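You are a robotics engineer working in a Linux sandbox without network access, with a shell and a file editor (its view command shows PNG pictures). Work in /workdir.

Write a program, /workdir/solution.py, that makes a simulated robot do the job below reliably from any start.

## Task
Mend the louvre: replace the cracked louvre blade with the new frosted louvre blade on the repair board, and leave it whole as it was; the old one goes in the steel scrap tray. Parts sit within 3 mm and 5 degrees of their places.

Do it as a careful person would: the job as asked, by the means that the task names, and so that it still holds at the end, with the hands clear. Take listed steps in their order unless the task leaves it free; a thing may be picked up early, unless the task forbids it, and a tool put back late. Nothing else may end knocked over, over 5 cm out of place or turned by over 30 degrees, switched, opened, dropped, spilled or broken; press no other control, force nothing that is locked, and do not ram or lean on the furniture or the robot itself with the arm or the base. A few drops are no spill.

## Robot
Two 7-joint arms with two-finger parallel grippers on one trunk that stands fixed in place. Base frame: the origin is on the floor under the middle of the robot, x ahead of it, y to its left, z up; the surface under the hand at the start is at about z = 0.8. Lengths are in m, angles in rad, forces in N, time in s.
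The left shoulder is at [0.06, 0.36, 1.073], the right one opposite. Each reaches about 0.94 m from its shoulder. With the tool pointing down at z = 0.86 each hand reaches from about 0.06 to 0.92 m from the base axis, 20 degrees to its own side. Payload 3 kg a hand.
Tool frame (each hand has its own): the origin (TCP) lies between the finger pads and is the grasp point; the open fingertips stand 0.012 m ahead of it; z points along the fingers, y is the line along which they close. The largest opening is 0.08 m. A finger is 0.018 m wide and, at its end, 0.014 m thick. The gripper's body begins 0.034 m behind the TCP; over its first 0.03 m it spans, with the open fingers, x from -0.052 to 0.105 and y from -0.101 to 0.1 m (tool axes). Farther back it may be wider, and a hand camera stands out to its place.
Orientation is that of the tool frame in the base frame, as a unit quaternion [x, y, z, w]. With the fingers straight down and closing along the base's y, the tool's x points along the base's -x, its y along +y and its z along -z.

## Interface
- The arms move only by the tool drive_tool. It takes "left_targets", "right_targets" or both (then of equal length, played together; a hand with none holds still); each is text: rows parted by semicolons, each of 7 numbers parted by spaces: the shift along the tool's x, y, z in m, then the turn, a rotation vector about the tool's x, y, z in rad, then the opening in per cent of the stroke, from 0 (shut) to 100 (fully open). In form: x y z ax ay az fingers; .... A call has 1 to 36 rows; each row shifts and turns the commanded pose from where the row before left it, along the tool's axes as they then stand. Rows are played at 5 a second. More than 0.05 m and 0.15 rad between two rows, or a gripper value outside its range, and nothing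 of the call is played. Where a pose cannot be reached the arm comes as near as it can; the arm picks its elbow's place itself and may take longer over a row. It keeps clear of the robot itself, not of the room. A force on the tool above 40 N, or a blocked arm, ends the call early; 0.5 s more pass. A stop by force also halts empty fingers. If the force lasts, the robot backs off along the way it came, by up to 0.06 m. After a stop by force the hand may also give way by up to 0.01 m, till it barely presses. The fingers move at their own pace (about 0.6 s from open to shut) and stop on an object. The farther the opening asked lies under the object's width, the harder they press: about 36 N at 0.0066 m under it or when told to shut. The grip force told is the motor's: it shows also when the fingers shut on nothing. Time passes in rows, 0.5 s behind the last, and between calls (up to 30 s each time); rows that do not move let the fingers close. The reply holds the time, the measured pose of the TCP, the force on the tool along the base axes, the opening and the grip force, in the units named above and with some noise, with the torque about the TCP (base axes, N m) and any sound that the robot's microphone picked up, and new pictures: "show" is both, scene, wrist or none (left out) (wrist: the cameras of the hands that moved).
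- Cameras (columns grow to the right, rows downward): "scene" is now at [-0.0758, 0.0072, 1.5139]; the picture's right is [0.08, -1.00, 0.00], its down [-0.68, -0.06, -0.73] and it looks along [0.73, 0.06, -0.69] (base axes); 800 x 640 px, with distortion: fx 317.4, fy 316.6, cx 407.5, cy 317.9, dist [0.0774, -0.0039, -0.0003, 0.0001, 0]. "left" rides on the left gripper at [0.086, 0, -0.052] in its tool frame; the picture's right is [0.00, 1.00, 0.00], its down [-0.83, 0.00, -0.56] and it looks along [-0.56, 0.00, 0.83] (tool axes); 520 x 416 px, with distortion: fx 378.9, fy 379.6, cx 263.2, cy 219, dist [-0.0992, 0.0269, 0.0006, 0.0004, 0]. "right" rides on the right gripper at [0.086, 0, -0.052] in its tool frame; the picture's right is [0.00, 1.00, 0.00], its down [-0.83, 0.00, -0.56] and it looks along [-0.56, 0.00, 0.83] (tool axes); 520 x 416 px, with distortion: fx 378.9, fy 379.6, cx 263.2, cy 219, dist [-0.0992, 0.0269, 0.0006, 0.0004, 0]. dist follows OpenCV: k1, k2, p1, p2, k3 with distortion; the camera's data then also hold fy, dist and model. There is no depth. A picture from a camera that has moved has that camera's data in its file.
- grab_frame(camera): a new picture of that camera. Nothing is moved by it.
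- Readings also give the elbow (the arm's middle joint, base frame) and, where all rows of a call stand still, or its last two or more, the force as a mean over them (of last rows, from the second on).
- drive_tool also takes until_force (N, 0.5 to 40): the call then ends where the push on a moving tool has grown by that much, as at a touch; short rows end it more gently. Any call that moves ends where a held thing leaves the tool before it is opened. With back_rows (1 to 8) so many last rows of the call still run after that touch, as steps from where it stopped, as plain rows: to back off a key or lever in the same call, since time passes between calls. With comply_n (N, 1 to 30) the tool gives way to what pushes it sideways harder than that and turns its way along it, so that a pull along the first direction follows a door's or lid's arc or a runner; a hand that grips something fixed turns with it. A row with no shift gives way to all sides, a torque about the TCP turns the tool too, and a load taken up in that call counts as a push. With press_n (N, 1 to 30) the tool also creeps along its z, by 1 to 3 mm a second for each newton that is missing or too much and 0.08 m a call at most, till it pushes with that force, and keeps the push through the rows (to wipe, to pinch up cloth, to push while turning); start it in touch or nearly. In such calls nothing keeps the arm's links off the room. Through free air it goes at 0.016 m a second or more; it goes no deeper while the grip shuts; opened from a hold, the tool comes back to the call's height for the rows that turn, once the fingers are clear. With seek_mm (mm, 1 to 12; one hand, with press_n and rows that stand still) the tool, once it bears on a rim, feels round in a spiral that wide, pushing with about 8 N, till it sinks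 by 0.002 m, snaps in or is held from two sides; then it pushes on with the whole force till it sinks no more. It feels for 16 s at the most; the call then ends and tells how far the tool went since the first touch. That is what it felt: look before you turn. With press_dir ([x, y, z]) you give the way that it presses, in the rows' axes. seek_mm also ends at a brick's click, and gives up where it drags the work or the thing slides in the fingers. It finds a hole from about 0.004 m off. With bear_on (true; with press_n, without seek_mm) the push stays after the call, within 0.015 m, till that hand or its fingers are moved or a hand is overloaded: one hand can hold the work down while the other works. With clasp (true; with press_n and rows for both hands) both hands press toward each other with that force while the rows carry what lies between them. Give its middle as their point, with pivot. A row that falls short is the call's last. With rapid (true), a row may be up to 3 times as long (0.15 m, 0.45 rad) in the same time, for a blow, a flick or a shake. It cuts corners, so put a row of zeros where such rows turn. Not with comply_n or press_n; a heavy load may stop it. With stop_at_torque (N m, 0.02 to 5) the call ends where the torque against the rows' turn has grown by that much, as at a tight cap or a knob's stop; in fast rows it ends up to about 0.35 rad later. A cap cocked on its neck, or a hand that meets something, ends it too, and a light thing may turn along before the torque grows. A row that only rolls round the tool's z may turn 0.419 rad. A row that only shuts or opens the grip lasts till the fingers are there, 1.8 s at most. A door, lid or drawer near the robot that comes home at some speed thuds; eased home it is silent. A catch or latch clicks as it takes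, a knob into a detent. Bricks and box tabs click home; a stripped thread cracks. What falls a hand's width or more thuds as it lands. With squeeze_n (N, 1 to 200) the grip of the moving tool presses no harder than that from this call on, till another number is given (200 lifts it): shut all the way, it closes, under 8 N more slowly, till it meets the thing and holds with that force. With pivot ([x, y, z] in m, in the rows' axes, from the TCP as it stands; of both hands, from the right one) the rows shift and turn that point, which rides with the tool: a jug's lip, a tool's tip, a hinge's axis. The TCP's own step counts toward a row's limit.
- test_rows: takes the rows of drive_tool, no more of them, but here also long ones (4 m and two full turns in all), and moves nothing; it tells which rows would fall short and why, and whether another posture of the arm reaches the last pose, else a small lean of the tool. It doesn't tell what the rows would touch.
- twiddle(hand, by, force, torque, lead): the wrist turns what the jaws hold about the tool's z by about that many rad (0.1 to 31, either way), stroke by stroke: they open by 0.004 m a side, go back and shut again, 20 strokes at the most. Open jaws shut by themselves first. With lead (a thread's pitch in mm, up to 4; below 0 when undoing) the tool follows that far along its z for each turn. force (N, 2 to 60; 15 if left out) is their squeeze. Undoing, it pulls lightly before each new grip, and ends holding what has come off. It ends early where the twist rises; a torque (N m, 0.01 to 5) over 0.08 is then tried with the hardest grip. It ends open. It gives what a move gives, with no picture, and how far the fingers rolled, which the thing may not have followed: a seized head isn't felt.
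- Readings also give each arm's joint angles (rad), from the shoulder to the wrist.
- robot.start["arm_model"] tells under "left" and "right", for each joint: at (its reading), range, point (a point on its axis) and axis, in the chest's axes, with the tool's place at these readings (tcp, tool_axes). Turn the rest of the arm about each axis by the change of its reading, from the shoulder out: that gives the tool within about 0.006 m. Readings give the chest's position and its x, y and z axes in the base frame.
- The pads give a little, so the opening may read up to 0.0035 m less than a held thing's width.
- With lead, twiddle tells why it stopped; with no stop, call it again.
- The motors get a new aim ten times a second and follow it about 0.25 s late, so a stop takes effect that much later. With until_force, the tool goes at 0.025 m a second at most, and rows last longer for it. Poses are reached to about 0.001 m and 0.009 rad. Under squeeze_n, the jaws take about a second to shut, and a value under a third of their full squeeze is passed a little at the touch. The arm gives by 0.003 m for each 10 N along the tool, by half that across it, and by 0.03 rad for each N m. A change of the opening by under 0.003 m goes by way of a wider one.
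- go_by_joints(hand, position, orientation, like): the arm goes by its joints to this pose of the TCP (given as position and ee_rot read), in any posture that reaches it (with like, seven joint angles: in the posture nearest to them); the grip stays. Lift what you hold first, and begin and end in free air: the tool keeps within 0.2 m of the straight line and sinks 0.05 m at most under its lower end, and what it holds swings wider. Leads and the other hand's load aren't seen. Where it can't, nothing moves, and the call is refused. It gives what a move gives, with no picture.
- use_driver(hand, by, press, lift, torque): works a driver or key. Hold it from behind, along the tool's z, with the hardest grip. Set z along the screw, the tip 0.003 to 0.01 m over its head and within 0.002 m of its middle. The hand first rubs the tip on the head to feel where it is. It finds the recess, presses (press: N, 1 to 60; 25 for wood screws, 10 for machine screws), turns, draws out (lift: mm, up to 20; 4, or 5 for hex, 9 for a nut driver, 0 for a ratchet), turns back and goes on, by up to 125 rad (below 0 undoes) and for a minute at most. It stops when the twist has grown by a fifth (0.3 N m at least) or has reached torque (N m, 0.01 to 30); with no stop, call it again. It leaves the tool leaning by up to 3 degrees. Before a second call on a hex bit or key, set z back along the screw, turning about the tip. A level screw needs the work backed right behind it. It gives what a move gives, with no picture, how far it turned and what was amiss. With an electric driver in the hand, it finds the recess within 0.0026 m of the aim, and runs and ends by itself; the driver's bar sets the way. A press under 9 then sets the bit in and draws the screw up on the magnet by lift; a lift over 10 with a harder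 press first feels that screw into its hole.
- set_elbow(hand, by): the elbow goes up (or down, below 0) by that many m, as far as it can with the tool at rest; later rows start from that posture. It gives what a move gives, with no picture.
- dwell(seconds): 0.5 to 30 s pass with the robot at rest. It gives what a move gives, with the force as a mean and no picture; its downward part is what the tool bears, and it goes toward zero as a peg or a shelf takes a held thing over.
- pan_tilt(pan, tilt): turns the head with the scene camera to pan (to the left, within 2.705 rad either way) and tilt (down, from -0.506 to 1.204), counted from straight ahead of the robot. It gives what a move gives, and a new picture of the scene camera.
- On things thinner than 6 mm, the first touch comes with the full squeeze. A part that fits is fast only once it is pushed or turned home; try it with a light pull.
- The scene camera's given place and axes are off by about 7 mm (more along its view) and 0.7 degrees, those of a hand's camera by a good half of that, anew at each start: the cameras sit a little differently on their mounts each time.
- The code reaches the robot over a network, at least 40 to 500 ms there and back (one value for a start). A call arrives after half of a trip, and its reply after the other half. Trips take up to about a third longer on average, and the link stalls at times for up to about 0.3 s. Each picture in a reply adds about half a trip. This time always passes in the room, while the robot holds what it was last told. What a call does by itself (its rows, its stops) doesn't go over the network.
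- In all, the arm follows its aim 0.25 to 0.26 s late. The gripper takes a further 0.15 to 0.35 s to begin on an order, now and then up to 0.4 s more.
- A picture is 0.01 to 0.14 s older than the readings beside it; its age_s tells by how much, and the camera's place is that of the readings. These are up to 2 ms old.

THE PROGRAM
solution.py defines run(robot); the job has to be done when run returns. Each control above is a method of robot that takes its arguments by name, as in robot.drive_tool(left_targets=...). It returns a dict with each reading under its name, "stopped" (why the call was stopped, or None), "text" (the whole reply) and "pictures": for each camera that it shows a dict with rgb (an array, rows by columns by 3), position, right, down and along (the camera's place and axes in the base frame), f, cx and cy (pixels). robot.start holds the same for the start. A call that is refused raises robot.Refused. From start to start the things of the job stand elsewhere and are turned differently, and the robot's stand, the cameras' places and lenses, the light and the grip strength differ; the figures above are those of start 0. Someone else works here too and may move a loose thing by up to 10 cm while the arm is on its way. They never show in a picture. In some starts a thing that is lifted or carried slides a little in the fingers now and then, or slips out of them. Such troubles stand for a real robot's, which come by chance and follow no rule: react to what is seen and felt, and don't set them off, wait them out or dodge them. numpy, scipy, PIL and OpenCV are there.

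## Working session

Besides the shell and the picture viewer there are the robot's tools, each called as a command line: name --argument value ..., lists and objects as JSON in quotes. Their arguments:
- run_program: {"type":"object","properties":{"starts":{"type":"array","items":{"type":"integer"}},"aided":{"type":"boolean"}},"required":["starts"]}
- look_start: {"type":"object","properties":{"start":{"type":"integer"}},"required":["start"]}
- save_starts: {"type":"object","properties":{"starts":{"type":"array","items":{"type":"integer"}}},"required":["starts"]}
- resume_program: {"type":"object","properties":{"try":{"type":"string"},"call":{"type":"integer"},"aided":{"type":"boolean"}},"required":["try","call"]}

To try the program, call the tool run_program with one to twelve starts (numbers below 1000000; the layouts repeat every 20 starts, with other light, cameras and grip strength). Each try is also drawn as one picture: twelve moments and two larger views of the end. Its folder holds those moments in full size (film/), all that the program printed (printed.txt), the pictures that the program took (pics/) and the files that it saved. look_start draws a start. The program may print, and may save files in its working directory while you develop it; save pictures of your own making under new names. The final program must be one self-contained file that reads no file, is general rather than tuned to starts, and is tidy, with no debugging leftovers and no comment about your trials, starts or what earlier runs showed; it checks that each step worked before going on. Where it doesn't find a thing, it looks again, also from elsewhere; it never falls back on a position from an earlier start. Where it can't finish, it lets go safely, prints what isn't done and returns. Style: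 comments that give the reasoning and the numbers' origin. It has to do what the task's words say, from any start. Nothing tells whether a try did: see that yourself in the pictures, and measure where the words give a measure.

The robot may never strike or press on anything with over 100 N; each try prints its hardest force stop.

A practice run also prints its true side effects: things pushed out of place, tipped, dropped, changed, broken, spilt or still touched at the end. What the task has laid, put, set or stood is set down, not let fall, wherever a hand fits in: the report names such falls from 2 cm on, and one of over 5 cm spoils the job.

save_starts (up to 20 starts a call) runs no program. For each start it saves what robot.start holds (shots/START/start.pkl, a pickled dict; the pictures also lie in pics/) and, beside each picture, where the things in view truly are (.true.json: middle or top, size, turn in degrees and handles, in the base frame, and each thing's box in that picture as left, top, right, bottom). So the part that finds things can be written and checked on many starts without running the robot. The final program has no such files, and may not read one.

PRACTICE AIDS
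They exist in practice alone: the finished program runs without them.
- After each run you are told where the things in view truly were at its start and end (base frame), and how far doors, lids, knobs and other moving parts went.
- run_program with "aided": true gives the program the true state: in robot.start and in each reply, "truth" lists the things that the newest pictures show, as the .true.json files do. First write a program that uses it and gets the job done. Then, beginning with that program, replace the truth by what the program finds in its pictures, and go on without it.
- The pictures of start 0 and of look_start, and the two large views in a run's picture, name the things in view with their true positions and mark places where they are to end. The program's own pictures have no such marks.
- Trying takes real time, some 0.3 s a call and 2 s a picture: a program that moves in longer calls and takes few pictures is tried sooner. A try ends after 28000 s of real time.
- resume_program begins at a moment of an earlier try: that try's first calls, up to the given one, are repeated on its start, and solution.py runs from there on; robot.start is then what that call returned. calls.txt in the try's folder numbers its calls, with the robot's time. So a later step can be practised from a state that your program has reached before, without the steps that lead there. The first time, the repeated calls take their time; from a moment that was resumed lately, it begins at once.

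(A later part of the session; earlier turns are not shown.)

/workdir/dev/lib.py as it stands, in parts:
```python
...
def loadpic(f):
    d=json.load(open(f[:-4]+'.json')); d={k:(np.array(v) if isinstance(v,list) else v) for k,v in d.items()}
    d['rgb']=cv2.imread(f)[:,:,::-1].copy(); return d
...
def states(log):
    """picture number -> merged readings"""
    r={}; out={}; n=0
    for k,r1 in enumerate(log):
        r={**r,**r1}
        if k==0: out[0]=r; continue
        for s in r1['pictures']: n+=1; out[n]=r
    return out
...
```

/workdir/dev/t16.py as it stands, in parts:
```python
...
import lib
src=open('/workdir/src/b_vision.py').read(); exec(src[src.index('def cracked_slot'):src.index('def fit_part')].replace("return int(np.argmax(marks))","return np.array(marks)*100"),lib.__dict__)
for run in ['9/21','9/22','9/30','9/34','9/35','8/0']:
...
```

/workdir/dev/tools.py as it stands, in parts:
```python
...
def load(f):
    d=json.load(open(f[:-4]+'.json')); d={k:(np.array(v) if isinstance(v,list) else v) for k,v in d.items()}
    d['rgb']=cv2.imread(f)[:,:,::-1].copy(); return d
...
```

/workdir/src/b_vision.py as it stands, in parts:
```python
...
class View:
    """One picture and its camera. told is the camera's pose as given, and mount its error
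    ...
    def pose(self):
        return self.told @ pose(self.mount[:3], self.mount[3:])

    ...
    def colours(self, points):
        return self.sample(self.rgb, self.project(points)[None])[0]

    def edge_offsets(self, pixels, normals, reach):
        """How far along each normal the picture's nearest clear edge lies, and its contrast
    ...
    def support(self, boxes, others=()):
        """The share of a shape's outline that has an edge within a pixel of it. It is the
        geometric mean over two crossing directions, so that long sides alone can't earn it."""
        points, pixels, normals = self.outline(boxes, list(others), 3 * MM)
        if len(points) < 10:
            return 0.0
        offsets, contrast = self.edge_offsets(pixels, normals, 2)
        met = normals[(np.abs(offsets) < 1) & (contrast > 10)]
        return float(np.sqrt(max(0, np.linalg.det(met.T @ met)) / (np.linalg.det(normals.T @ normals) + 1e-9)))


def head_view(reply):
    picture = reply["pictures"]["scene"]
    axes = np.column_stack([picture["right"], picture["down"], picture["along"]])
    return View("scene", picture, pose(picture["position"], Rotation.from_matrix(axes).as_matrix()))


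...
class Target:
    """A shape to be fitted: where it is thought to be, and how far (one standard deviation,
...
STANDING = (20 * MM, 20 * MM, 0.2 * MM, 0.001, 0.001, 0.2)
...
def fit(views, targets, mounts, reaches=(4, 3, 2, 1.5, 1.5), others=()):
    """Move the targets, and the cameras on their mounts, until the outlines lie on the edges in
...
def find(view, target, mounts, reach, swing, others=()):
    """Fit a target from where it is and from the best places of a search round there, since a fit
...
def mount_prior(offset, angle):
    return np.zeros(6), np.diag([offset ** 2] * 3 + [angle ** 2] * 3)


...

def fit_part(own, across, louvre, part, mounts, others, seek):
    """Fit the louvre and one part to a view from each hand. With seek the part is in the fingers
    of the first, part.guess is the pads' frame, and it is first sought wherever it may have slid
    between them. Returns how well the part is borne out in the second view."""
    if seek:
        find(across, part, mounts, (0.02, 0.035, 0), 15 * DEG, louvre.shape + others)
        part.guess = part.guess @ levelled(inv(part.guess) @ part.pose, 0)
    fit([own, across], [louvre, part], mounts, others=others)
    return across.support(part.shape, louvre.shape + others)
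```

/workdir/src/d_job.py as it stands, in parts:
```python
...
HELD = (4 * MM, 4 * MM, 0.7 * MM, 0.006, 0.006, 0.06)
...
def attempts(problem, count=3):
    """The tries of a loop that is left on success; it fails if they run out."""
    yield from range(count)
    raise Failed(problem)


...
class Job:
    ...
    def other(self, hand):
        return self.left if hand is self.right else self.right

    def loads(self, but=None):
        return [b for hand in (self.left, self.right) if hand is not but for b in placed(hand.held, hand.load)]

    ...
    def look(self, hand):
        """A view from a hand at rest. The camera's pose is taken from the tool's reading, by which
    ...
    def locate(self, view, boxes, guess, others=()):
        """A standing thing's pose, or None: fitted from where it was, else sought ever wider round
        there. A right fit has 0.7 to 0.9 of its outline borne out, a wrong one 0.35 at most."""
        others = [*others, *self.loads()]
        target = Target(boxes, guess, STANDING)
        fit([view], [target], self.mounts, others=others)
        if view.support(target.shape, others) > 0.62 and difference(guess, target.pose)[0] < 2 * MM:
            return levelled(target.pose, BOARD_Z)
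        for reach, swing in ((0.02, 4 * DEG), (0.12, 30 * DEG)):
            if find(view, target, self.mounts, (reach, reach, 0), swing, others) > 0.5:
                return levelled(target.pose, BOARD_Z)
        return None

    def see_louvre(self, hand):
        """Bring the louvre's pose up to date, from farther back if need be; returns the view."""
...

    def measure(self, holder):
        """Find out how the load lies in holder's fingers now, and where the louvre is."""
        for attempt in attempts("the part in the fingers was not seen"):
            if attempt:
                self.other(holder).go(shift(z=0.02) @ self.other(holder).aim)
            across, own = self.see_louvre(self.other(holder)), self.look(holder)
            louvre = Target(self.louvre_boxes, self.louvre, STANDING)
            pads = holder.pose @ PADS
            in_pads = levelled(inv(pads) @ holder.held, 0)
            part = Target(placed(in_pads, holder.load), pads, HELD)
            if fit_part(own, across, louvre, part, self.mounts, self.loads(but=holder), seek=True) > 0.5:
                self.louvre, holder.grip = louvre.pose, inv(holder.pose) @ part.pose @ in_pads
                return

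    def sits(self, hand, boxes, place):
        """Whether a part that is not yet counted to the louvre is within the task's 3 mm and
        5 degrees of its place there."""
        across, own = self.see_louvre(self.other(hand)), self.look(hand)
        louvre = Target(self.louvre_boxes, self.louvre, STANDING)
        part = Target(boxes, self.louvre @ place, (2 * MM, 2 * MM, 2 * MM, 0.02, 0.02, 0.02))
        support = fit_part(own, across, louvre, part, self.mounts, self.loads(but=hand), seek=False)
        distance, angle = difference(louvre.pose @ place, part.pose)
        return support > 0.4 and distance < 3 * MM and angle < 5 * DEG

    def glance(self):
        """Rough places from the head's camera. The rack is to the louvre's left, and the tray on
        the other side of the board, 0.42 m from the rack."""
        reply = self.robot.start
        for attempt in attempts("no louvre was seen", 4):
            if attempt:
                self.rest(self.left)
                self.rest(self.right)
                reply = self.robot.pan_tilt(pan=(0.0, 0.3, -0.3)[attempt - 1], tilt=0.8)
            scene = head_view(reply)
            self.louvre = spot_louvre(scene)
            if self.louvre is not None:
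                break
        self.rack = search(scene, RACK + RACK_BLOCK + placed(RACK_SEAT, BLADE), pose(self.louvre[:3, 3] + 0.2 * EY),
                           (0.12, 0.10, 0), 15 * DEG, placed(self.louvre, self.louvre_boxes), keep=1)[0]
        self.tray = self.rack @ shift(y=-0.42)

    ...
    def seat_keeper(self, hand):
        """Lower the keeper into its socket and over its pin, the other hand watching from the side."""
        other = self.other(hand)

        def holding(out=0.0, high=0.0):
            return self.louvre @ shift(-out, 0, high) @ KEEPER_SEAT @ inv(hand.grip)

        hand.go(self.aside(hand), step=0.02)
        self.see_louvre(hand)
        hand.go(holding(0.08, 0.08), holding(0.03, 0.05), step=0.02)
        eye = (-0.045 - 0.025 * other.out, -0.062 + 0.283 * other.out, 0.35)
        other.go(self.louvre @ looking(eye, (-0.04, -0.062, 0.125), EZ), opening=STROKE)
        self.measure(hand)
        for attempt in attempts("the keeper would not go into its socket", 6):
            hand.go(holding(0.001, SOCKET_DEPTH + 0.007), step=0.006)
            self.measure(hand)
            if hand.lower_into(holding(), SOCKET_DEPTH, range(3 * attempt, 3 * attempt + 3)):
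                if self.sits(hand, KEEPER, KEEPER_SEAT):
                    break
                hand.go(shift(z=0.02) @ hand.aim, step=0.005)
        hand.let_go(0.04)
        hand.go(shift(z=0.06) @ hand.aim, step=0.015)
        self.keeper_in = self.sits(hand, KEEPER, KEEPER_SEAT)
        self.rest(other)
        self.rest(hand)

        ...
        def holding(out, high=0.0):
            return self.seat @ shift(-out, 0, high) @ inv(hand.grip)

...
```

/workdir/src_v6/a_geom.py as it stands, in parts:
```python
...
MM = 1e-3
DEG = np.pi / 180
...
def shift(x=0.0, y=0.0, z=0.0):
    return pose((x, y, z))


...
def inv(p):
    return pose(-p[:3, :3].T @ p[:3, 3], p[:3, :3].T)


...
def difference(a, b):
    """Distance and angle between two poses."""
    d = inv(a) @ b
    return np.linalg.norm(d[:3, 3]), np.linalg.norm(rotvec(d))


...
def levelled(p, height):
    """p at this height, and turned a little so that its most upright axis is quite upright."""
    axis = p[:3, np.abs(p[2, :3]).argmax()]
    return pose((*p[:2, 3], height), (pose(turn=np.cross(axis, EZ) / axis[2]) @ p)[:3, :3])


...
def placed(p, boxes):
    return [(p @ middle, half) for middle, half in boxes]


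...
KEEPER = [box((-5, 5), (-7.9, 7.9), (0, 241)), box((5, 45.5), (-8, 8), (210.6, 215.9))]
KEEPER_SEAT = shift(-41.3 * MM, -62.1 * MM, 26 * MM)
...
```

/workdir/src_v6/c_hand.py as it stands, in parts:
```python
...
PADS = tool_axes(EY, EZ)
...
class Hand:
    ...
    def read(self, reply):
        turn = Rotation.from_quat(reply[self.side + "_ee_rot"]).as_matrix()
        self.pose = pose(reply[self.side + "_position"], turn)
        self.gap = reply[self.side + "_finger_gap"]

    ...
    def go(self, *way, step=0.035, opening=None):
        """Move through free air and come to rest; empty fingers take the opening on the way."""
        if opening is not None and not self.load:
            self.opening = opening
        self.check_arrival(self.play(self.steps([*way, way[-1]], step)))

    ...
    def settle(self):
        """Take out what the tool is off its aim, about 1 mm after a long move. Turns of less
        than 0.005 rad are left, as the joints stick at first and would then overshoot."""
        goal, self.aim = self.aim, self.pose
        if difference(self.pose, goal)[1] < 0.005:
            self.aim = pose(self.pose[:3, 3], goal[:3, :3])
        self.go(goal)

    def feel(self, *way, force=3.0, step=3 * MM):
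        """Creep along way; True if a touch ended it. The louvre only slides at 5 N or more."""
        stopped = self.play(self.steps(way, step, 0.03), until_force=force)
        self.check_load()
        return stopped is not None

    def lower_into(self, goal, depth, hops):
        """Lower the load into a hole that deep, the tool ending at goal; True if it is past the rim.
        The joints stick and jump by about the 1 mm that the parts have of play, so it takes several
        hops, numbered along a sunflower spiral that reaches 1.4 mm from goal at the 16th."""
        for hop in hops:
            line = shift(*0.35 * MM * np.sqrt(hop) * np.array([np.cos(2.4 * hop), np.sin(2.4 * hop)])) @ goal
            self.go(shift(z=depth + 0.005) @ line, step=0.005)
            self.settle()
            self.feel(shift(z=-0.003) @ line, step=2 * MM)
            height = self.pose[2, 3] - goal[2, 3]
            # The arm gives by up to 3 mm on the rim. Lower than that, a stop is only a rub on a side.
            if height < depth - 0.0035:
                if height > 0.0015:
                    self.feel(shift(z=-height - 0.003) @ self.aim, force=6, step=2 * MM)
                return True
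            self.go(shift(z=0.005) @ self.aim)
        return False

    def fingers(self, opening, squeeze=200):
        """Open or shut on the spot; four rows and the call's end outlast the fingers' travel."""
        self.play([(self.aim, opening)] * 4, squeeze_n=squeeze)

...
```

View /workdir/v/m2.png

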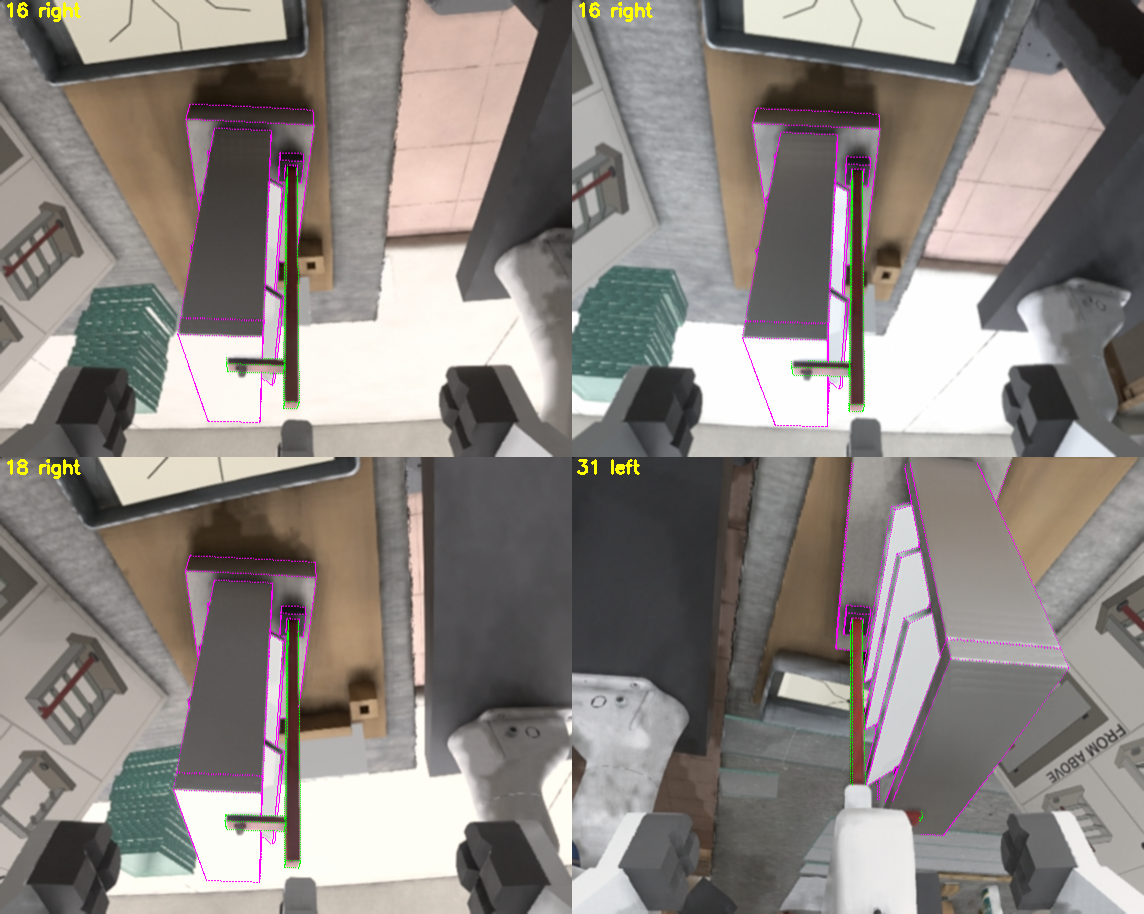

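```bash
cd /workdir && python3 - <<'EOF'
p='src/b_vision.py'; s=open(p).read()
old=s[s.index("        offsets, contrast = self.edge_offsets(pixels, normals, 2)\n"):s.index("def head_view")]
new='''        offsets, contrast = self.edge_offsets(pixels, normals, 2)
        met = (np.abs(offsets) < 1) & (contrast > 10)
        # No edge can show where the light has turned everything white, so a miss there counts a quarter.
        normals[~met & (self.colours(points).min(1) > 240)] *= 0.5
        borne, whole = (np.linalg.det(some.T @ some) for some in (normals[met], normals))
        return float(np.sqrt(max(0, borne) / (whole + 1e-9)))


'''
s=s.replace(old,new)
s=s.replace('''between them. Returns how well the part is borne out in the second view."""''','''between them. Returns how well the part is borne out in each view."""''')
s=s.replace('''    return across.support(part.shape, louvre.shape + others)''','''    return [view.support(part.shape, louvre.shape + others) for view in (own, across)]''')
open(p,'w').write(s)
p='src/d_job.py'; s=open(p).read()
s=s.replace('''self.loads(but=holder), seek=True) > 0.5:''','''self.loads(but=holder), seek=True)[1] > 0.5:''')
s=s.replace('''        support = fit_part(own, across, louvre, part, self.mounts, self.loads(but=hand), seek=False)
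''','''        # The fingers may hide the part's ends from one camera, so the better view counts.
        support = max(fit_part(own, across, louvre, part, self.mounts, self.loads(but=hand), seek=False))
''')
s=s.replace("return support > 0.4 and distance","return support > 0.5 and distance")
s=s.replace("A right fit has 0.7 to 0.9 of its outline","A right fit has 0.6 to 0.9 of its outline")
open(p,'w').write(s)
EOF
cd dev; OMP_NUM_THREADS=1 timeout 570 python3 sup.py 17 20 27 | grep -E 'sits|louvre'
cat > neg.py <<'EOF'
# would sits() accept a part that is not at its place? (its place is displaced instead)
from lib import *
import re, collections
S=collections.defaultdict(list)
for run in sorted(glob.glob('/workdir/runs/027_start*'))[:6]:
    log,fits=pickle.load(open(run+'/log.pkl','rb')); fs=sorted(glob.glob(run+'/pics/*.png'))
    for F in fits:
        if len(F[0])!=2 or len(F[1])!=2 or abs(F[1][1][2][0]-2e-3)>1e-6: continue
        L,T=F[1]; blade=len(T[0])==1; pics=[loadpic(fs[v[0]+2]) for v in F[0]]
        for d in (0,4,6,11):
            V=[View(v[1],p,v[4],v[2],v[3]) for v,p in zip(F[0],pics)]
            m={v[1]:(v[2],mount_prior(0.1*MM,0.0005)[1]) for v in F[0]}
            off=shift(x=d*MM) if blade else shift(z=-d*MM)
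            lou=Target(L[0],L[3],L[2]); part=Target(T[0],T[1]@off,T[2])
            sup=fit_part(*V,lou,part,m,F[2],False); di,an=difference(T[1]@off,part.pose)
            S[blade,d].append((max(sup),di*1e3))
for k,v in sorted(S.items()):
    v=np.array(v); print(k,len(v),'accepted',((v[:,0]>0.5)&(v[:,1]<3)).sum(),'sup',np.percentile(v[:,0],[0,50,100]),'dist',np.percentile(v[:,1],[0,50,100]))
EOF
OMP_NUM_THREADS=1 timeout 300 python3 neg.py
```

```text
blade sits_sits fit l 0 21 med 0.67 0.08(027/211:31) 0.10(020/50:26) 0.10(017/59:26)
blade sits_sits fit r 1 21 med 0.92 0.86(027/202:28) 0.87(027/205:28) 0.87(027/218:28)
keeper seat_keeper_sits fit l 0 20 med 0.74 0.40(027/209:20) 0.52(027/204:19) 0.53(027/216:19)
keeper seat_keeper_sits fit l 1 21 med 0.79 0.27(027/204:35) 0.69(027/218:35) 0.69(027/211:37)
keeper seat_keeper_sits fit r 0 21 med 0.81 0.45(027/209:41) 0.49(027/204:42) 0.49(027/216:38)
keeper seat_keeper_sits fit r 1 20 med 0.94 0.87(027/211:18) 0.87(027/211:16) 0.87(027/202:18)
keeper sits_sits fit l 0 22 med 0.78 0.32(017/61:17) 0.53(020/40:19) 0.59(017/52:17)
keeper sits_sits fit l 1 21 med 0.82 0.08(017/55:31) 0.71(017/61:35) 0.73(020/40:41)
keeper sits_sits fit r 0 21 med 0.80 0.34(017/56:36) 0.49(020/54:34) 0.54(017/57:36)
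keeper sits_sits fit r 1 22 med 0.96 0.90(017/47:16) 0.92(020/40:18) 0.92(020/47:16)
louvre approach fit l 0 23 med 0.83 0.74(027/203:5) 0.76(027/213:6) 0.77(027/202:5)
louvre approach fit r 0 43 med 0.82 0.72(027/209:21) 0.75(027/205:7) 0.76(017/55:18)
louvre first_look find l 0 44 med 0.79 0.69(027/202:4) 0.75(027/203:3) 0.75(017/61:3)
louvre first_look find r 0 44 med 0.85 0.70(017/55:2) 0.71(017/59:2) 0.74(017/57:2)
louvre measure fit l 0 26 med 0.85 0.73(020/50:29) 0.75(020/50:27) 0.78(017/52:29)
louvre measure fit r 0 47 med 0.78 0.66(020/47:12) 0.67(017/47:12) 0.67(017/55:10)
louvre seat_keeper find r 0 10 med 0.60 0.57(027/209:16) 0.57(027/209:18) 0.58(027/209:19)
louvre seat_keeper fit l 0 52 med 0.81 0.68(027/203:11) 0.72(027/213:12) 0.72(027/202:11)
louvre seat_keeper fit r 0 51 med 0.79 0.57(027/209:16) 0.58(027/209:19) 0.58(027/209:18)
louvre see_louvre fit l 0 10 med 0.76 0.70(027/203:6) 0.73(027/213:7) 0.74(027/204:6)
louvre sits find r 0 3 med 0.61 0.60(020/47:16) 0.61(017/47:16) 0.66(017/59:16)
louvre sits fit l 0 21 med 0.83 0.72(020/50:33) 0.75(017/52:35) 0.75(020/50:31)
louvre sits fit r 0 43 med 0.73 0.60(020/47:16) 0.61(017/47:16) 0.63(020/47:14)
louvre start_blade fit r 0 32 med 0.80 0.74(027/213:27) 0.76(027/205:26) 0.78(027/209:25)
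(False, 0) 25 accepted 25 sup [0.7  0.9  0.98] dist [0.14 0.84 1.69]
(False, 4) 25 accepted 24 sup [0.49 0.84 0.96] dist [0.46 1.08 1.64]
(False, 6) 25 accepted 23 sup [0.41 0.81 0.98] dist [0.26 1.15 1.89]
(False, 11) 25 accepted 19 sup [0.41 0.79 0.99] dist [0.31 0.85 1.87]
(True, 0) 6 accepted 6 sup [0.86 0.91 1.  ] dist [0.27 0.66 0.95]
(True, 4) 6 accepted 0 sup [0.86 0.97 1.  ] dist [3.1  3.77 4.14]
(True, 6) 6 accepted 0 sup [0.66 0.92 1.  ] dist [3.28 5.18 5.63]
(True, 11) 6 accepted 5 sup [0.38 0.6  0.91] dist [0.96 2.35 2.95]
```

```bash
cd /workdir/dev && cat > neg.py <<'EOF'
# would sits() accept a part that is not at its place? (its place is displaced instead)
from lib import *
import re, collections
S=collections.defaultdict(list)
for run in sorted(glob.glob('/workdir/runs/027_start*')):
    log,fits=pickle.load(open(run+'/log.pkl','rb')); fs=sorted(glob.glob(run+'/pics/*.png')); st=states(log)
    for F in fits:
        if len(F[0])!=2 or len(F[1])!=2 or abs(F[1][1][2][0]-2e-3)>1e-6: continue
        L,T=F[1]; blade=len(T[0])==1; pics=[loadpic(fs[v[0]+2]) for v in F[0]]; side=F[0][0][1]; ingrip=st[F[0][0][0]][side+'_finger_gap']<0.02
        for d in (0,4,6,11):
            V=[View(v[1],p,v[4],v[2],v[3]) for v,p in zip(F[0],pics)]
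            m={v[1]:(v[2],mount_prior(0.1*MM,0.0005)[1]) for v in F[0]}
            off=shift(x=d*MM) if blade else shift(z=-d*MM)
            lou=Target(L[0],L[3],L[2]); part=Target(T[0],T[1]@off,T[2])
            sup=fit_part(*V,lou,part,m,F[2],False); di,an=difference(T[1]@off,part.pose)
            S['blade' if blade else 'keeper',side,'grip' if ingrip else 'free',d].append((*sup,di*1e3))
for k,v in sorted(S.items()):
    v=np.array(v); print(k,len(v),'own',np.percentile(v[:,0],[0,50,100]),'across',np.percentile(v[:,1],[0,50,100]),'dist',np.percentile(v[:,2],[0,50,100]))
EOF
OMP_NUM_THREADS=1 timeout 500 python3 neg.py; python3 show.py 27/204 16 17 18 19 35 36 41 42 30 -c3 -s1.1
```

```text
('blade', 'left', 'free', 0) 10 own [0.08 0.11 1.  ] across [0.86 0.91 0.97] dist [0.27 0.76 1.67]
('blade', 'left', 'free', 4) 10 own [0.08 0.97 1.  ] across [0.65 0.88 0.94] dist [2.11 3.71 4.44]
('blade', 'left', 'free', 6) 10 own [0.08 0.11 1.  ] across [0.66 0.88 0.94] dist [3.28 5.18 6.17]
('blade', 'left', 'free', 11) 10 own [0.09 0.11 0.15] across [0.38 0.58 0.91] dist [0.66 2.14 2.95]
('keeper', 'left', 'free', 0) 10 own [0.51 0.6  0.77] across [0.86 0.92 0.95] dist [0.53 0.74 1.08]
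('keeper', 'left', 'free', 4) 10 own [0.21 0.32 0.48] across [0.59 0.67 0.86] dist [0.8  1.17 1.52]
('keeper', 'left', 'free', 6) 10 own [0.21 0.32 0.54] across [0.6  0.68 0.84] dist [0.83 1.29 1.4 ]
('keeper', 'left', 'free', 11) 10 own [0.25 0.27 0.65] across [0.46 0.5  0.67] dist [0.31 0.79 1.87]
('keeper', 'left', 'grip', 0) 10 own [0.77 0.84 0.93] across [0.86 0.96 0.98] dist [0.15 0.87 1.18]
('keeper', 'left', 'grip', 4) 10 own [0.8  0.84 0.94] across [0.43 0.77 0.95] dist [0.74 1.31 1.64]
('keeper', 'left', 'grip', 6) 10 own [0.77 0.86 0.96] across [0.08 0.56 0.96] dist [0.13 0.68 1.43]
('keeper', 'left', 'grip', 11) 10 own [0.79 0.86 0.94] across [0.05 0.37 0.51] dist [0.12 0.82 1.39]
('keeper', 'right', 'free', 0) 10 own [0.49 0.68 0.87] across [0.7  0.77 0.84] dist [0.14 1.23 1.69]
('keeper', 'right', 'free', 4) 10 own [0.33 0.37 0.48] across [0.49 0.58 0.66] dist [0.46 1.23 1.73]
('keeper', 'right', 'free', 6) 10 own [0.21 0.34 0.59] across [0.41 0.56 0.65] dist [0.26 1.64 1.89]
('keeper', 'right', 'free', 11) 10 own [0.26 0.29 0.31] across [0.41 0.46 0.54] dist [0.31 1.09 1.55]
('keeper', 'right', 'grip', 0) 11 own [0.81 0.89 0.97] across [0.6  0.8  0.92] dist [0.46 0.99 1.57]
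('keeper', 'right', 'grip', 4) 11 own [0.78 0.88 0.96] across [0.05 0.48 0.83] dist [0.47 0.93 1.64]
('keeper', 'right', 'grip', 6) 11 own [0.79 0.87 0.98] across [0.05 0.41 0.85] dist [0.45 0.96 1.56]
('keeper', 'right', 'grip', 11) 11 own [0.81 0.89 0.99] across [0.04 0.06 0.47] dist [0.44 0.98 1.63]
```

View /workdir/v/m.png

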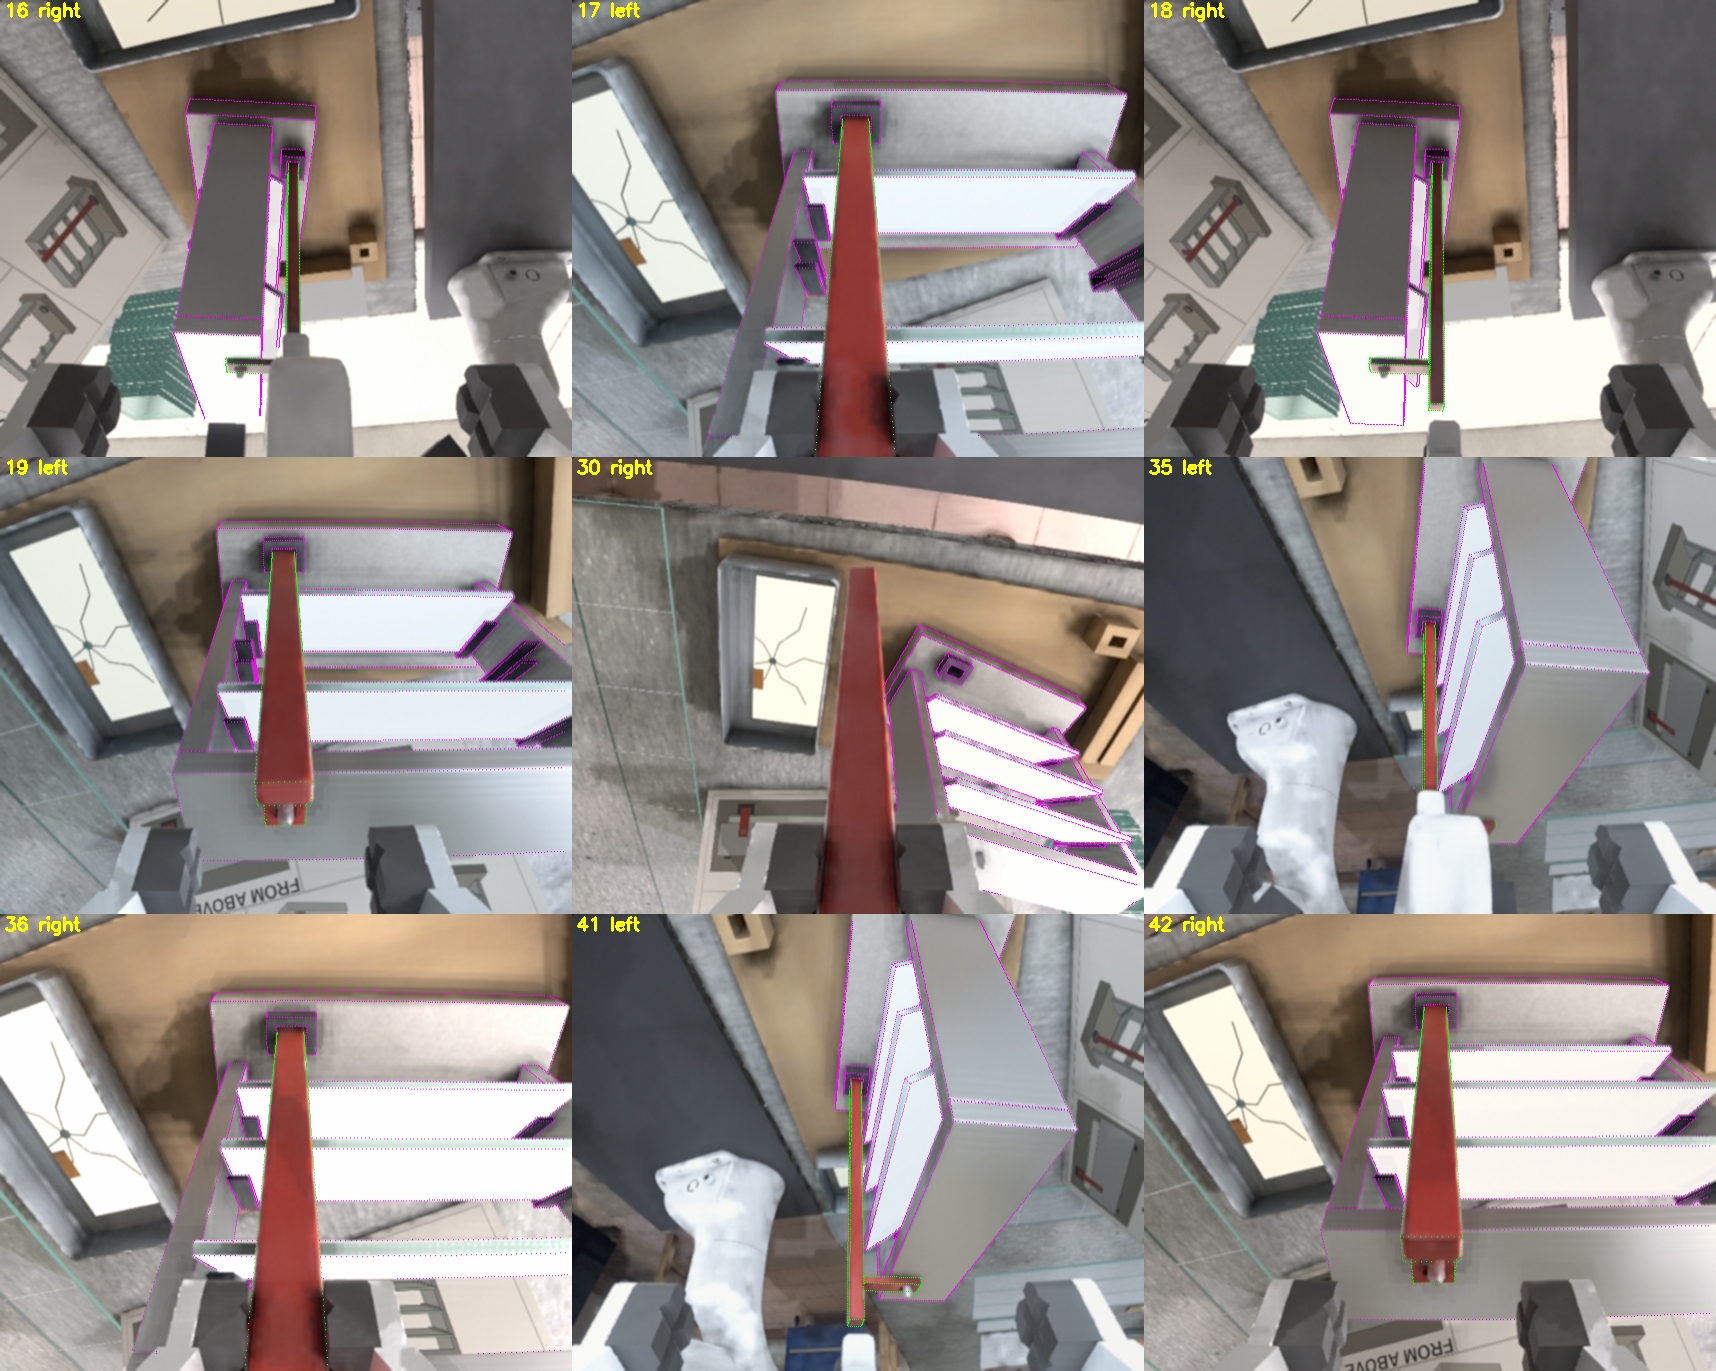

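```bash
cd /workdir && python3 - <<'EOF'
p='src/b_vision.py'; s=open(p).read()
s=s[:s.index('\n\ndef fit_part')]
open(p,'w').write(s)
p='src/d_job.py'; s=open(p).read()
old=s[s.index('    def measure(self'):s.index('    def glance(self')]
new='''    def measure(self, holder):
        """Find out how the load lies in holder's fingers now, and where the louvre is. The other
        hand's camera seeks it wherever it may have slid between the pads; then both views count."""
        for attempt in attempts("the part in the fingers was not seen"):
            if attempt:
                self.other(holder).go(shift(z=0.02) @ self.other(holder).aim)
            across, own = self.see_louvre(self.other(holder)), self.look(holder)
            louvre, others = Target(self.louvre_boxes, self.louvre, STANDING), self.loads(but=holder)
            pads = holder.pose @ PADS
            in_pads = levelled(inv(pads) @ holder.held, 0)
            part = Target(placed(in_pads, holder.load), pads, HELD)
            find(across, part, self.mounts, (0.02, 0.035, 0), 15 * DEG, louvre.shape + others)
            part.guess = pads @ levelled(inv(pads) @ part.pose, 0)
            fit([own, across], [louvre, part], self.mounts, others=others)
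            if across.support(part.shape, louvre.shape + others) > 0.5:
                self.louvre, holder.grip = louvre.pose, inv(holder.pose) @ part.pose @ in_pads
                return

    def sits(self, hand, boxes, place):
        """Whether a part that hand has let go is within the task's 3 mm and 5 degrees of its place in
        the louvre. It is sought along its way in too, since its long sides fit anywhere on that way."""
        across, own = self.see_louvre(self.other(hand)), self.look(hand)
        louvre = Target(self.louvre_boxes, self.louvre, STANDING)
        part = Target(boxes, self.louvre @ place, (2 * MM, 2 * MM, 2 * MM, 0.02, 0.02, 0.02))
        others = louvre.shape + self.loads()
        find(across, part, self.mounts, (0.025, 0, 0.015), 0, others)
        part.guess = part.pose
        fit([own, across], [louvre, part], self.mounts, others=self.loads())
        distance, angle = difference(louvre.pose @ place, part.pose)
        return across.support(part.shape, others) > 0.5 and distance < 3 * MM and angle < 5 * DEG

'''
s=s.replace(old,new)
s=s.replace('''                if self.sits(hand, KEEPER, KEEPER_SEAT):
                    break
''','''                # Beside the socket the keeper would sink as low, so the louvre must not have moved.
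                self.see_louvre(other)
                if difference(hand.pose, holding())[0] < 5 * MM:
                    break
''')
open(p,'w').write(s)
p='src/c_hand.py'; s=open(p).read()
old=s[s.index('    def lower_into'):s.index('    def fingers')]
new='''    def lower_into(self, goal, depth, hops):
        """Lower the load into a hole that deep, the tool ending at goal; True if it got within 3 mm of
        that. The joints stick and jump by about the 1 mm that the parts have of play, so it may take
        several hops, numbered along a sunflower spiral that reaches 1.4 mm from goal at the 16th."""
        def height():
            return self.pose[2, 3] - goal[2, 3]

        for hop in hops:
            line = shift(*0.35 * MM * np.sqrt(hop) * np.array([np.cos(2.4 * hop), np.sin(2.4 * hop)])) @ goal
            self.go(shift(z=depth + 0.005) @ line, step=0.005)
            self.settle()
            self.feel(shift(z=-0.003) @ line, step=2 * MM)
            # The arm gives by up to 3 mm on the rim. Lower than that, a stop is only a rub on a side.
            if 0.0015 < height() < depth - 0.0035:
                self.feel(shift(z=-height() - 0.003) @ self.aim, force=6, step=2 * MM)
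            if height() < 0.003:
                return True
            self.go(shift(z=max(0.005, depth + 0.003 - height())) @ self.aim, step=0.005)
        return False

'''
s=s.replace(old,new); open(p,'w').write(s)
EOF
grep -n fit_part -r src dev/*.py | grep -v neg.py
cd dev && cat > neg.py <<'EOF'
# would sits() accept a part that is not at its place? (its place is displaced instead)
from lib import *
import re, collections
S=collections.defaultdict(list)
for run in sum([sorted(glob.glob('/workdir/runs/%03d_start*'%int(a))) for a in sys.argv[2:]],[]):
    try: log,fits=pickle.load(open(run+'/log.pkl','rb'))
    except Exception: continue
    fs=sorted(glob.glob(run+'/pics/*.png')); st=states(log)
    for F in fits:
        if len(F[0])!=2 or len(F[1])!=2 or abs(F[1][1][2][0]-2e-3)>1e-6 or len(F[0][0])<5: continue
        L,T=F[1]; blade=len(T[0])==1; pics=[loadpic(fs[v[0]+2]) for v in F[0]]; side=F[0][0][1]
        if st[F[0][0][0]][side+'_finger_gap']<0.02: continue
        for d in eval(sys.argv[1]):
            own,across=[View(v[1],p,v[4],v[2],v[3]) for v,p in zip(F[0],pics)]
            m={v[1]:(v[2],mount_prior(0.1*MM,0.0005)[1]) for v in F[0]}
            place=inv(L[1])@T[1]@(shift(x=d*MM) if blade else shift(z=-d*MM))
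            louvre=Target(L[0],L[1],L[2]); part=Target(T[0],L[1]@place,T[2]); others=louvre.shape+F[2]
            find(across,part,m,(0.025,0,0.015),0,others); part.guess=part.pose
            fit([own,across],[louvre,part],m,others=F[2]); di,an=difference(louvre.pose@place,part.pose)
            S['blade' if blade else 'keeper',side,d].append((across.support(part.shape,others),di*1e3,an/DEG))
for k,v in sorted(S.items()):
    v=np.array(v); print(k,len(v),'accepted',((v[:,0]>0.5)&(v[:,1]<3)&(v[:,2]<5)).sum(),'across',np.percentile(v[:,0],[0,50,100]),'dist',np.percentile(v[:,1],[0,50,90,100]),'ang',v[:,2].max().round(1))
EOF
(OMP_NUM_THREADS=1 timeout 560 python3 neg.py '(4,6,11,20)' 27 > /tmp/n1.txt &  OMP_NUM_THREADS=1 timeout 560 python3 neg.py '(0,)' 14 15 17 20 21 24 25 27; wait; cat /tmp/n1.txt)
```

```text
dev/t16.py:3:src=open('/workdir/src/b_vision.py').read(); exec(src[src.index('def cracked_slot'):src.index('def fit_part')].replace("return int(np.argmax(marks))","return np.array(marks)*100"),lib.__dict__)
('blade', 'left', 0) 41 accepted 34 across [0.72 0.93 1.  ] dist [ 0.16  0.77  9.42 12.97] ang 2.4
('blade', 'right', 0) 1 accepted 1 across [0.93 0.93 0.93] dist [0.53 0.53 0.53 0.53] ang 0.4
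('keeper', 'left', 0) 49 accepted 49 across [0.86 0.94 0.99] dist [0.24 0.85 1.1  1.2 ] ang 3.1
('keeper', 'right', 0) 41 accepted 41 across [0.7  0.79 0.89] dist [0.34 0.75 1.14 1.34] ang 1.9
('blade', 'left', 4) 10 accepted 6 across [0.75 0.91 0.97] dist [ 2.5   2.9  11.87 12.43] ang 1.6
('blade', 'left', 6) 10 accepted 1 across [0.49 0.89 0.97] dist [ 1.97  4.93 13.96 14.42] ang 1.5
('blade', 'left', 11) 10 accepted 0 across [0.75 0.9  0.97] dist [ 5.28 10.81 18.79 19.1 ] ang 1.7
('blade', 'left', 20) 10 accepted 0 across [0.82 0.92 0.97] dist [ 8.73 18.61 19.99 21.2 ] ang 2.5
('keeper', 'left', 4) 10 accepted 0 across [0.86 0.93 0.95] dist [3.67 3.89 4.26 4.33] ang 3.0
('keeper', 'left', 6) 10 accepted 0 across [0.86 0.93 0.97] dist [5.65 5.87 6.12 6.36] ang 3.0
('keeper', 'left', 11) 10 accepted 0 across [0.86 0.94 0.95] dist [10.59 10.86 11.16 11.27] ang 3.0
('keeper', 'left', 20) 10 accepted 0 across [0.6  0.69 0.83] dist [14.67 15.14 15.3  15.33] ang 3.2
('keeper', 'right', 4) 10 accepted 0 across [0.71 0.78 0.84] dist [3.77 4.07 4.39 4.5 ] ang 2.0
('keeper', 'right', 6) 10 accepted 0 across [0.71 0.78 0.84] dist [5.79 6.1  6.31 6.47] ang 2.1
('keeper', 'right', 11) 10 accepted 0 across [0.71 0.78 0.84] dist [10.73 11.03 11.27 11.45] ang 2.0
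('keeper', 'right', 20) 10 accepted 0 across [0.43 0.55 0.65] dist [ 0.73 15.3  15.67 16.05] ang 2.0
```

```bash
cd /workdir/dev && sed -i 's/find(across,part,m,(0.025,0,0.015),0,others)/find(across,part,m,(0.03,0,0) if blade else (0,0,0.02),0,others)/' neg.py && (OMP_NUM_THREADS=1 timeout 560 python3 neg.py '(4,6,11,20)' 27 > /tmp/n1.txt &  OMP_NUM_THREADS=1 timeout 560 python3 neg.py '(0,)' 14 15 17 20 21 24 25 27; wait; cat /tmp/n1.txt); python3 show.py 27/204 29 30 -c2 -s1.6
```

```text
('blade', 'left', 0) 41 accepted 40 across [0.75 0.93 1.  ] dist [0.16 0.55 1.47 5.72] ang 2.4
('blade', 'right', 0) 1 accepted 1 across [0.93 0.93 0.93] dist [0.53 0.53 0.53 0.53] ang 0.4
('keeper', 'left', 0) 49 accepted 49 across [0.86 0.94 0.99] dist [0.24 0.85 1.1  1.2 ] ang 3.1
('keeper', 'right', 0) 41 accepted 41 across [0.7  0.79 0.89] dist [0.34 0.75 1.14 1.34] ang 1.9
('blade', 'left', 4) 10 accepted 4 across [0.82 0.9  0.97] dist [2.5  3.45 5.28 6.37] ang 1.2
('blade', 'left', 6) 10 accepted 0 across [0.49 0.9  0.97] dist [ 1.97  6.13  7.75 12.66] ang 1.4
('blade', 'left', 11) 10 accepted 0 across [0.49 0.89 0.97] dist [ 3.73 11.36 12.72 17.51] ang 1.1
('blade', 'left', 20) 10 accepted 0 across [0.65 0.9  0.97] dist [12.06 19.99 21.03 23.49] ang 2.4
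('keeper', 'left', 4) 10 accepted 0 across [0.86 0.93 0.95] dist [3.67 3.89 4.26 4.33] ang 3.0
('keeper', 'left', 6) 10 accepted 0 across [0.86 0.93 0.97] dist [5.65 5.87 6.12 6.36] ang 3.0
('keeper', 'left', 11) 10 accepted 0 across [0.86 0.94 0.95] dist [10.59 10.86 11.16 11.27] ang 3.0
('keeper', 'left', 20) 10 accepted 0 across [0.86 0.94 0.97] dist [19.58 19.85 20.14 20.25] ang 3.0
('keeper', 'right', 4) 10 accepted 0 across [0.7  0.78 0.84] dist [3.24 4.07 4.39 4.5 ] ang 2.0
('keeper', 'right', 6) 10 accepted 0 across [0.71 0.78 0.84] dist [5.8  6.1  6.38 6.47] ang 2.1
('keeper', 'right', 11) 10 accepted 0 across [0.71 0.78 0.84] dist [10.73 11.03 11.27 11.45] ang 2.0
('keeper', 'right', 20) 10 accepted 0 across [0.66 0.75 0.82] dist [15.41 19.91 20.23 20.42] ang 2.0
```

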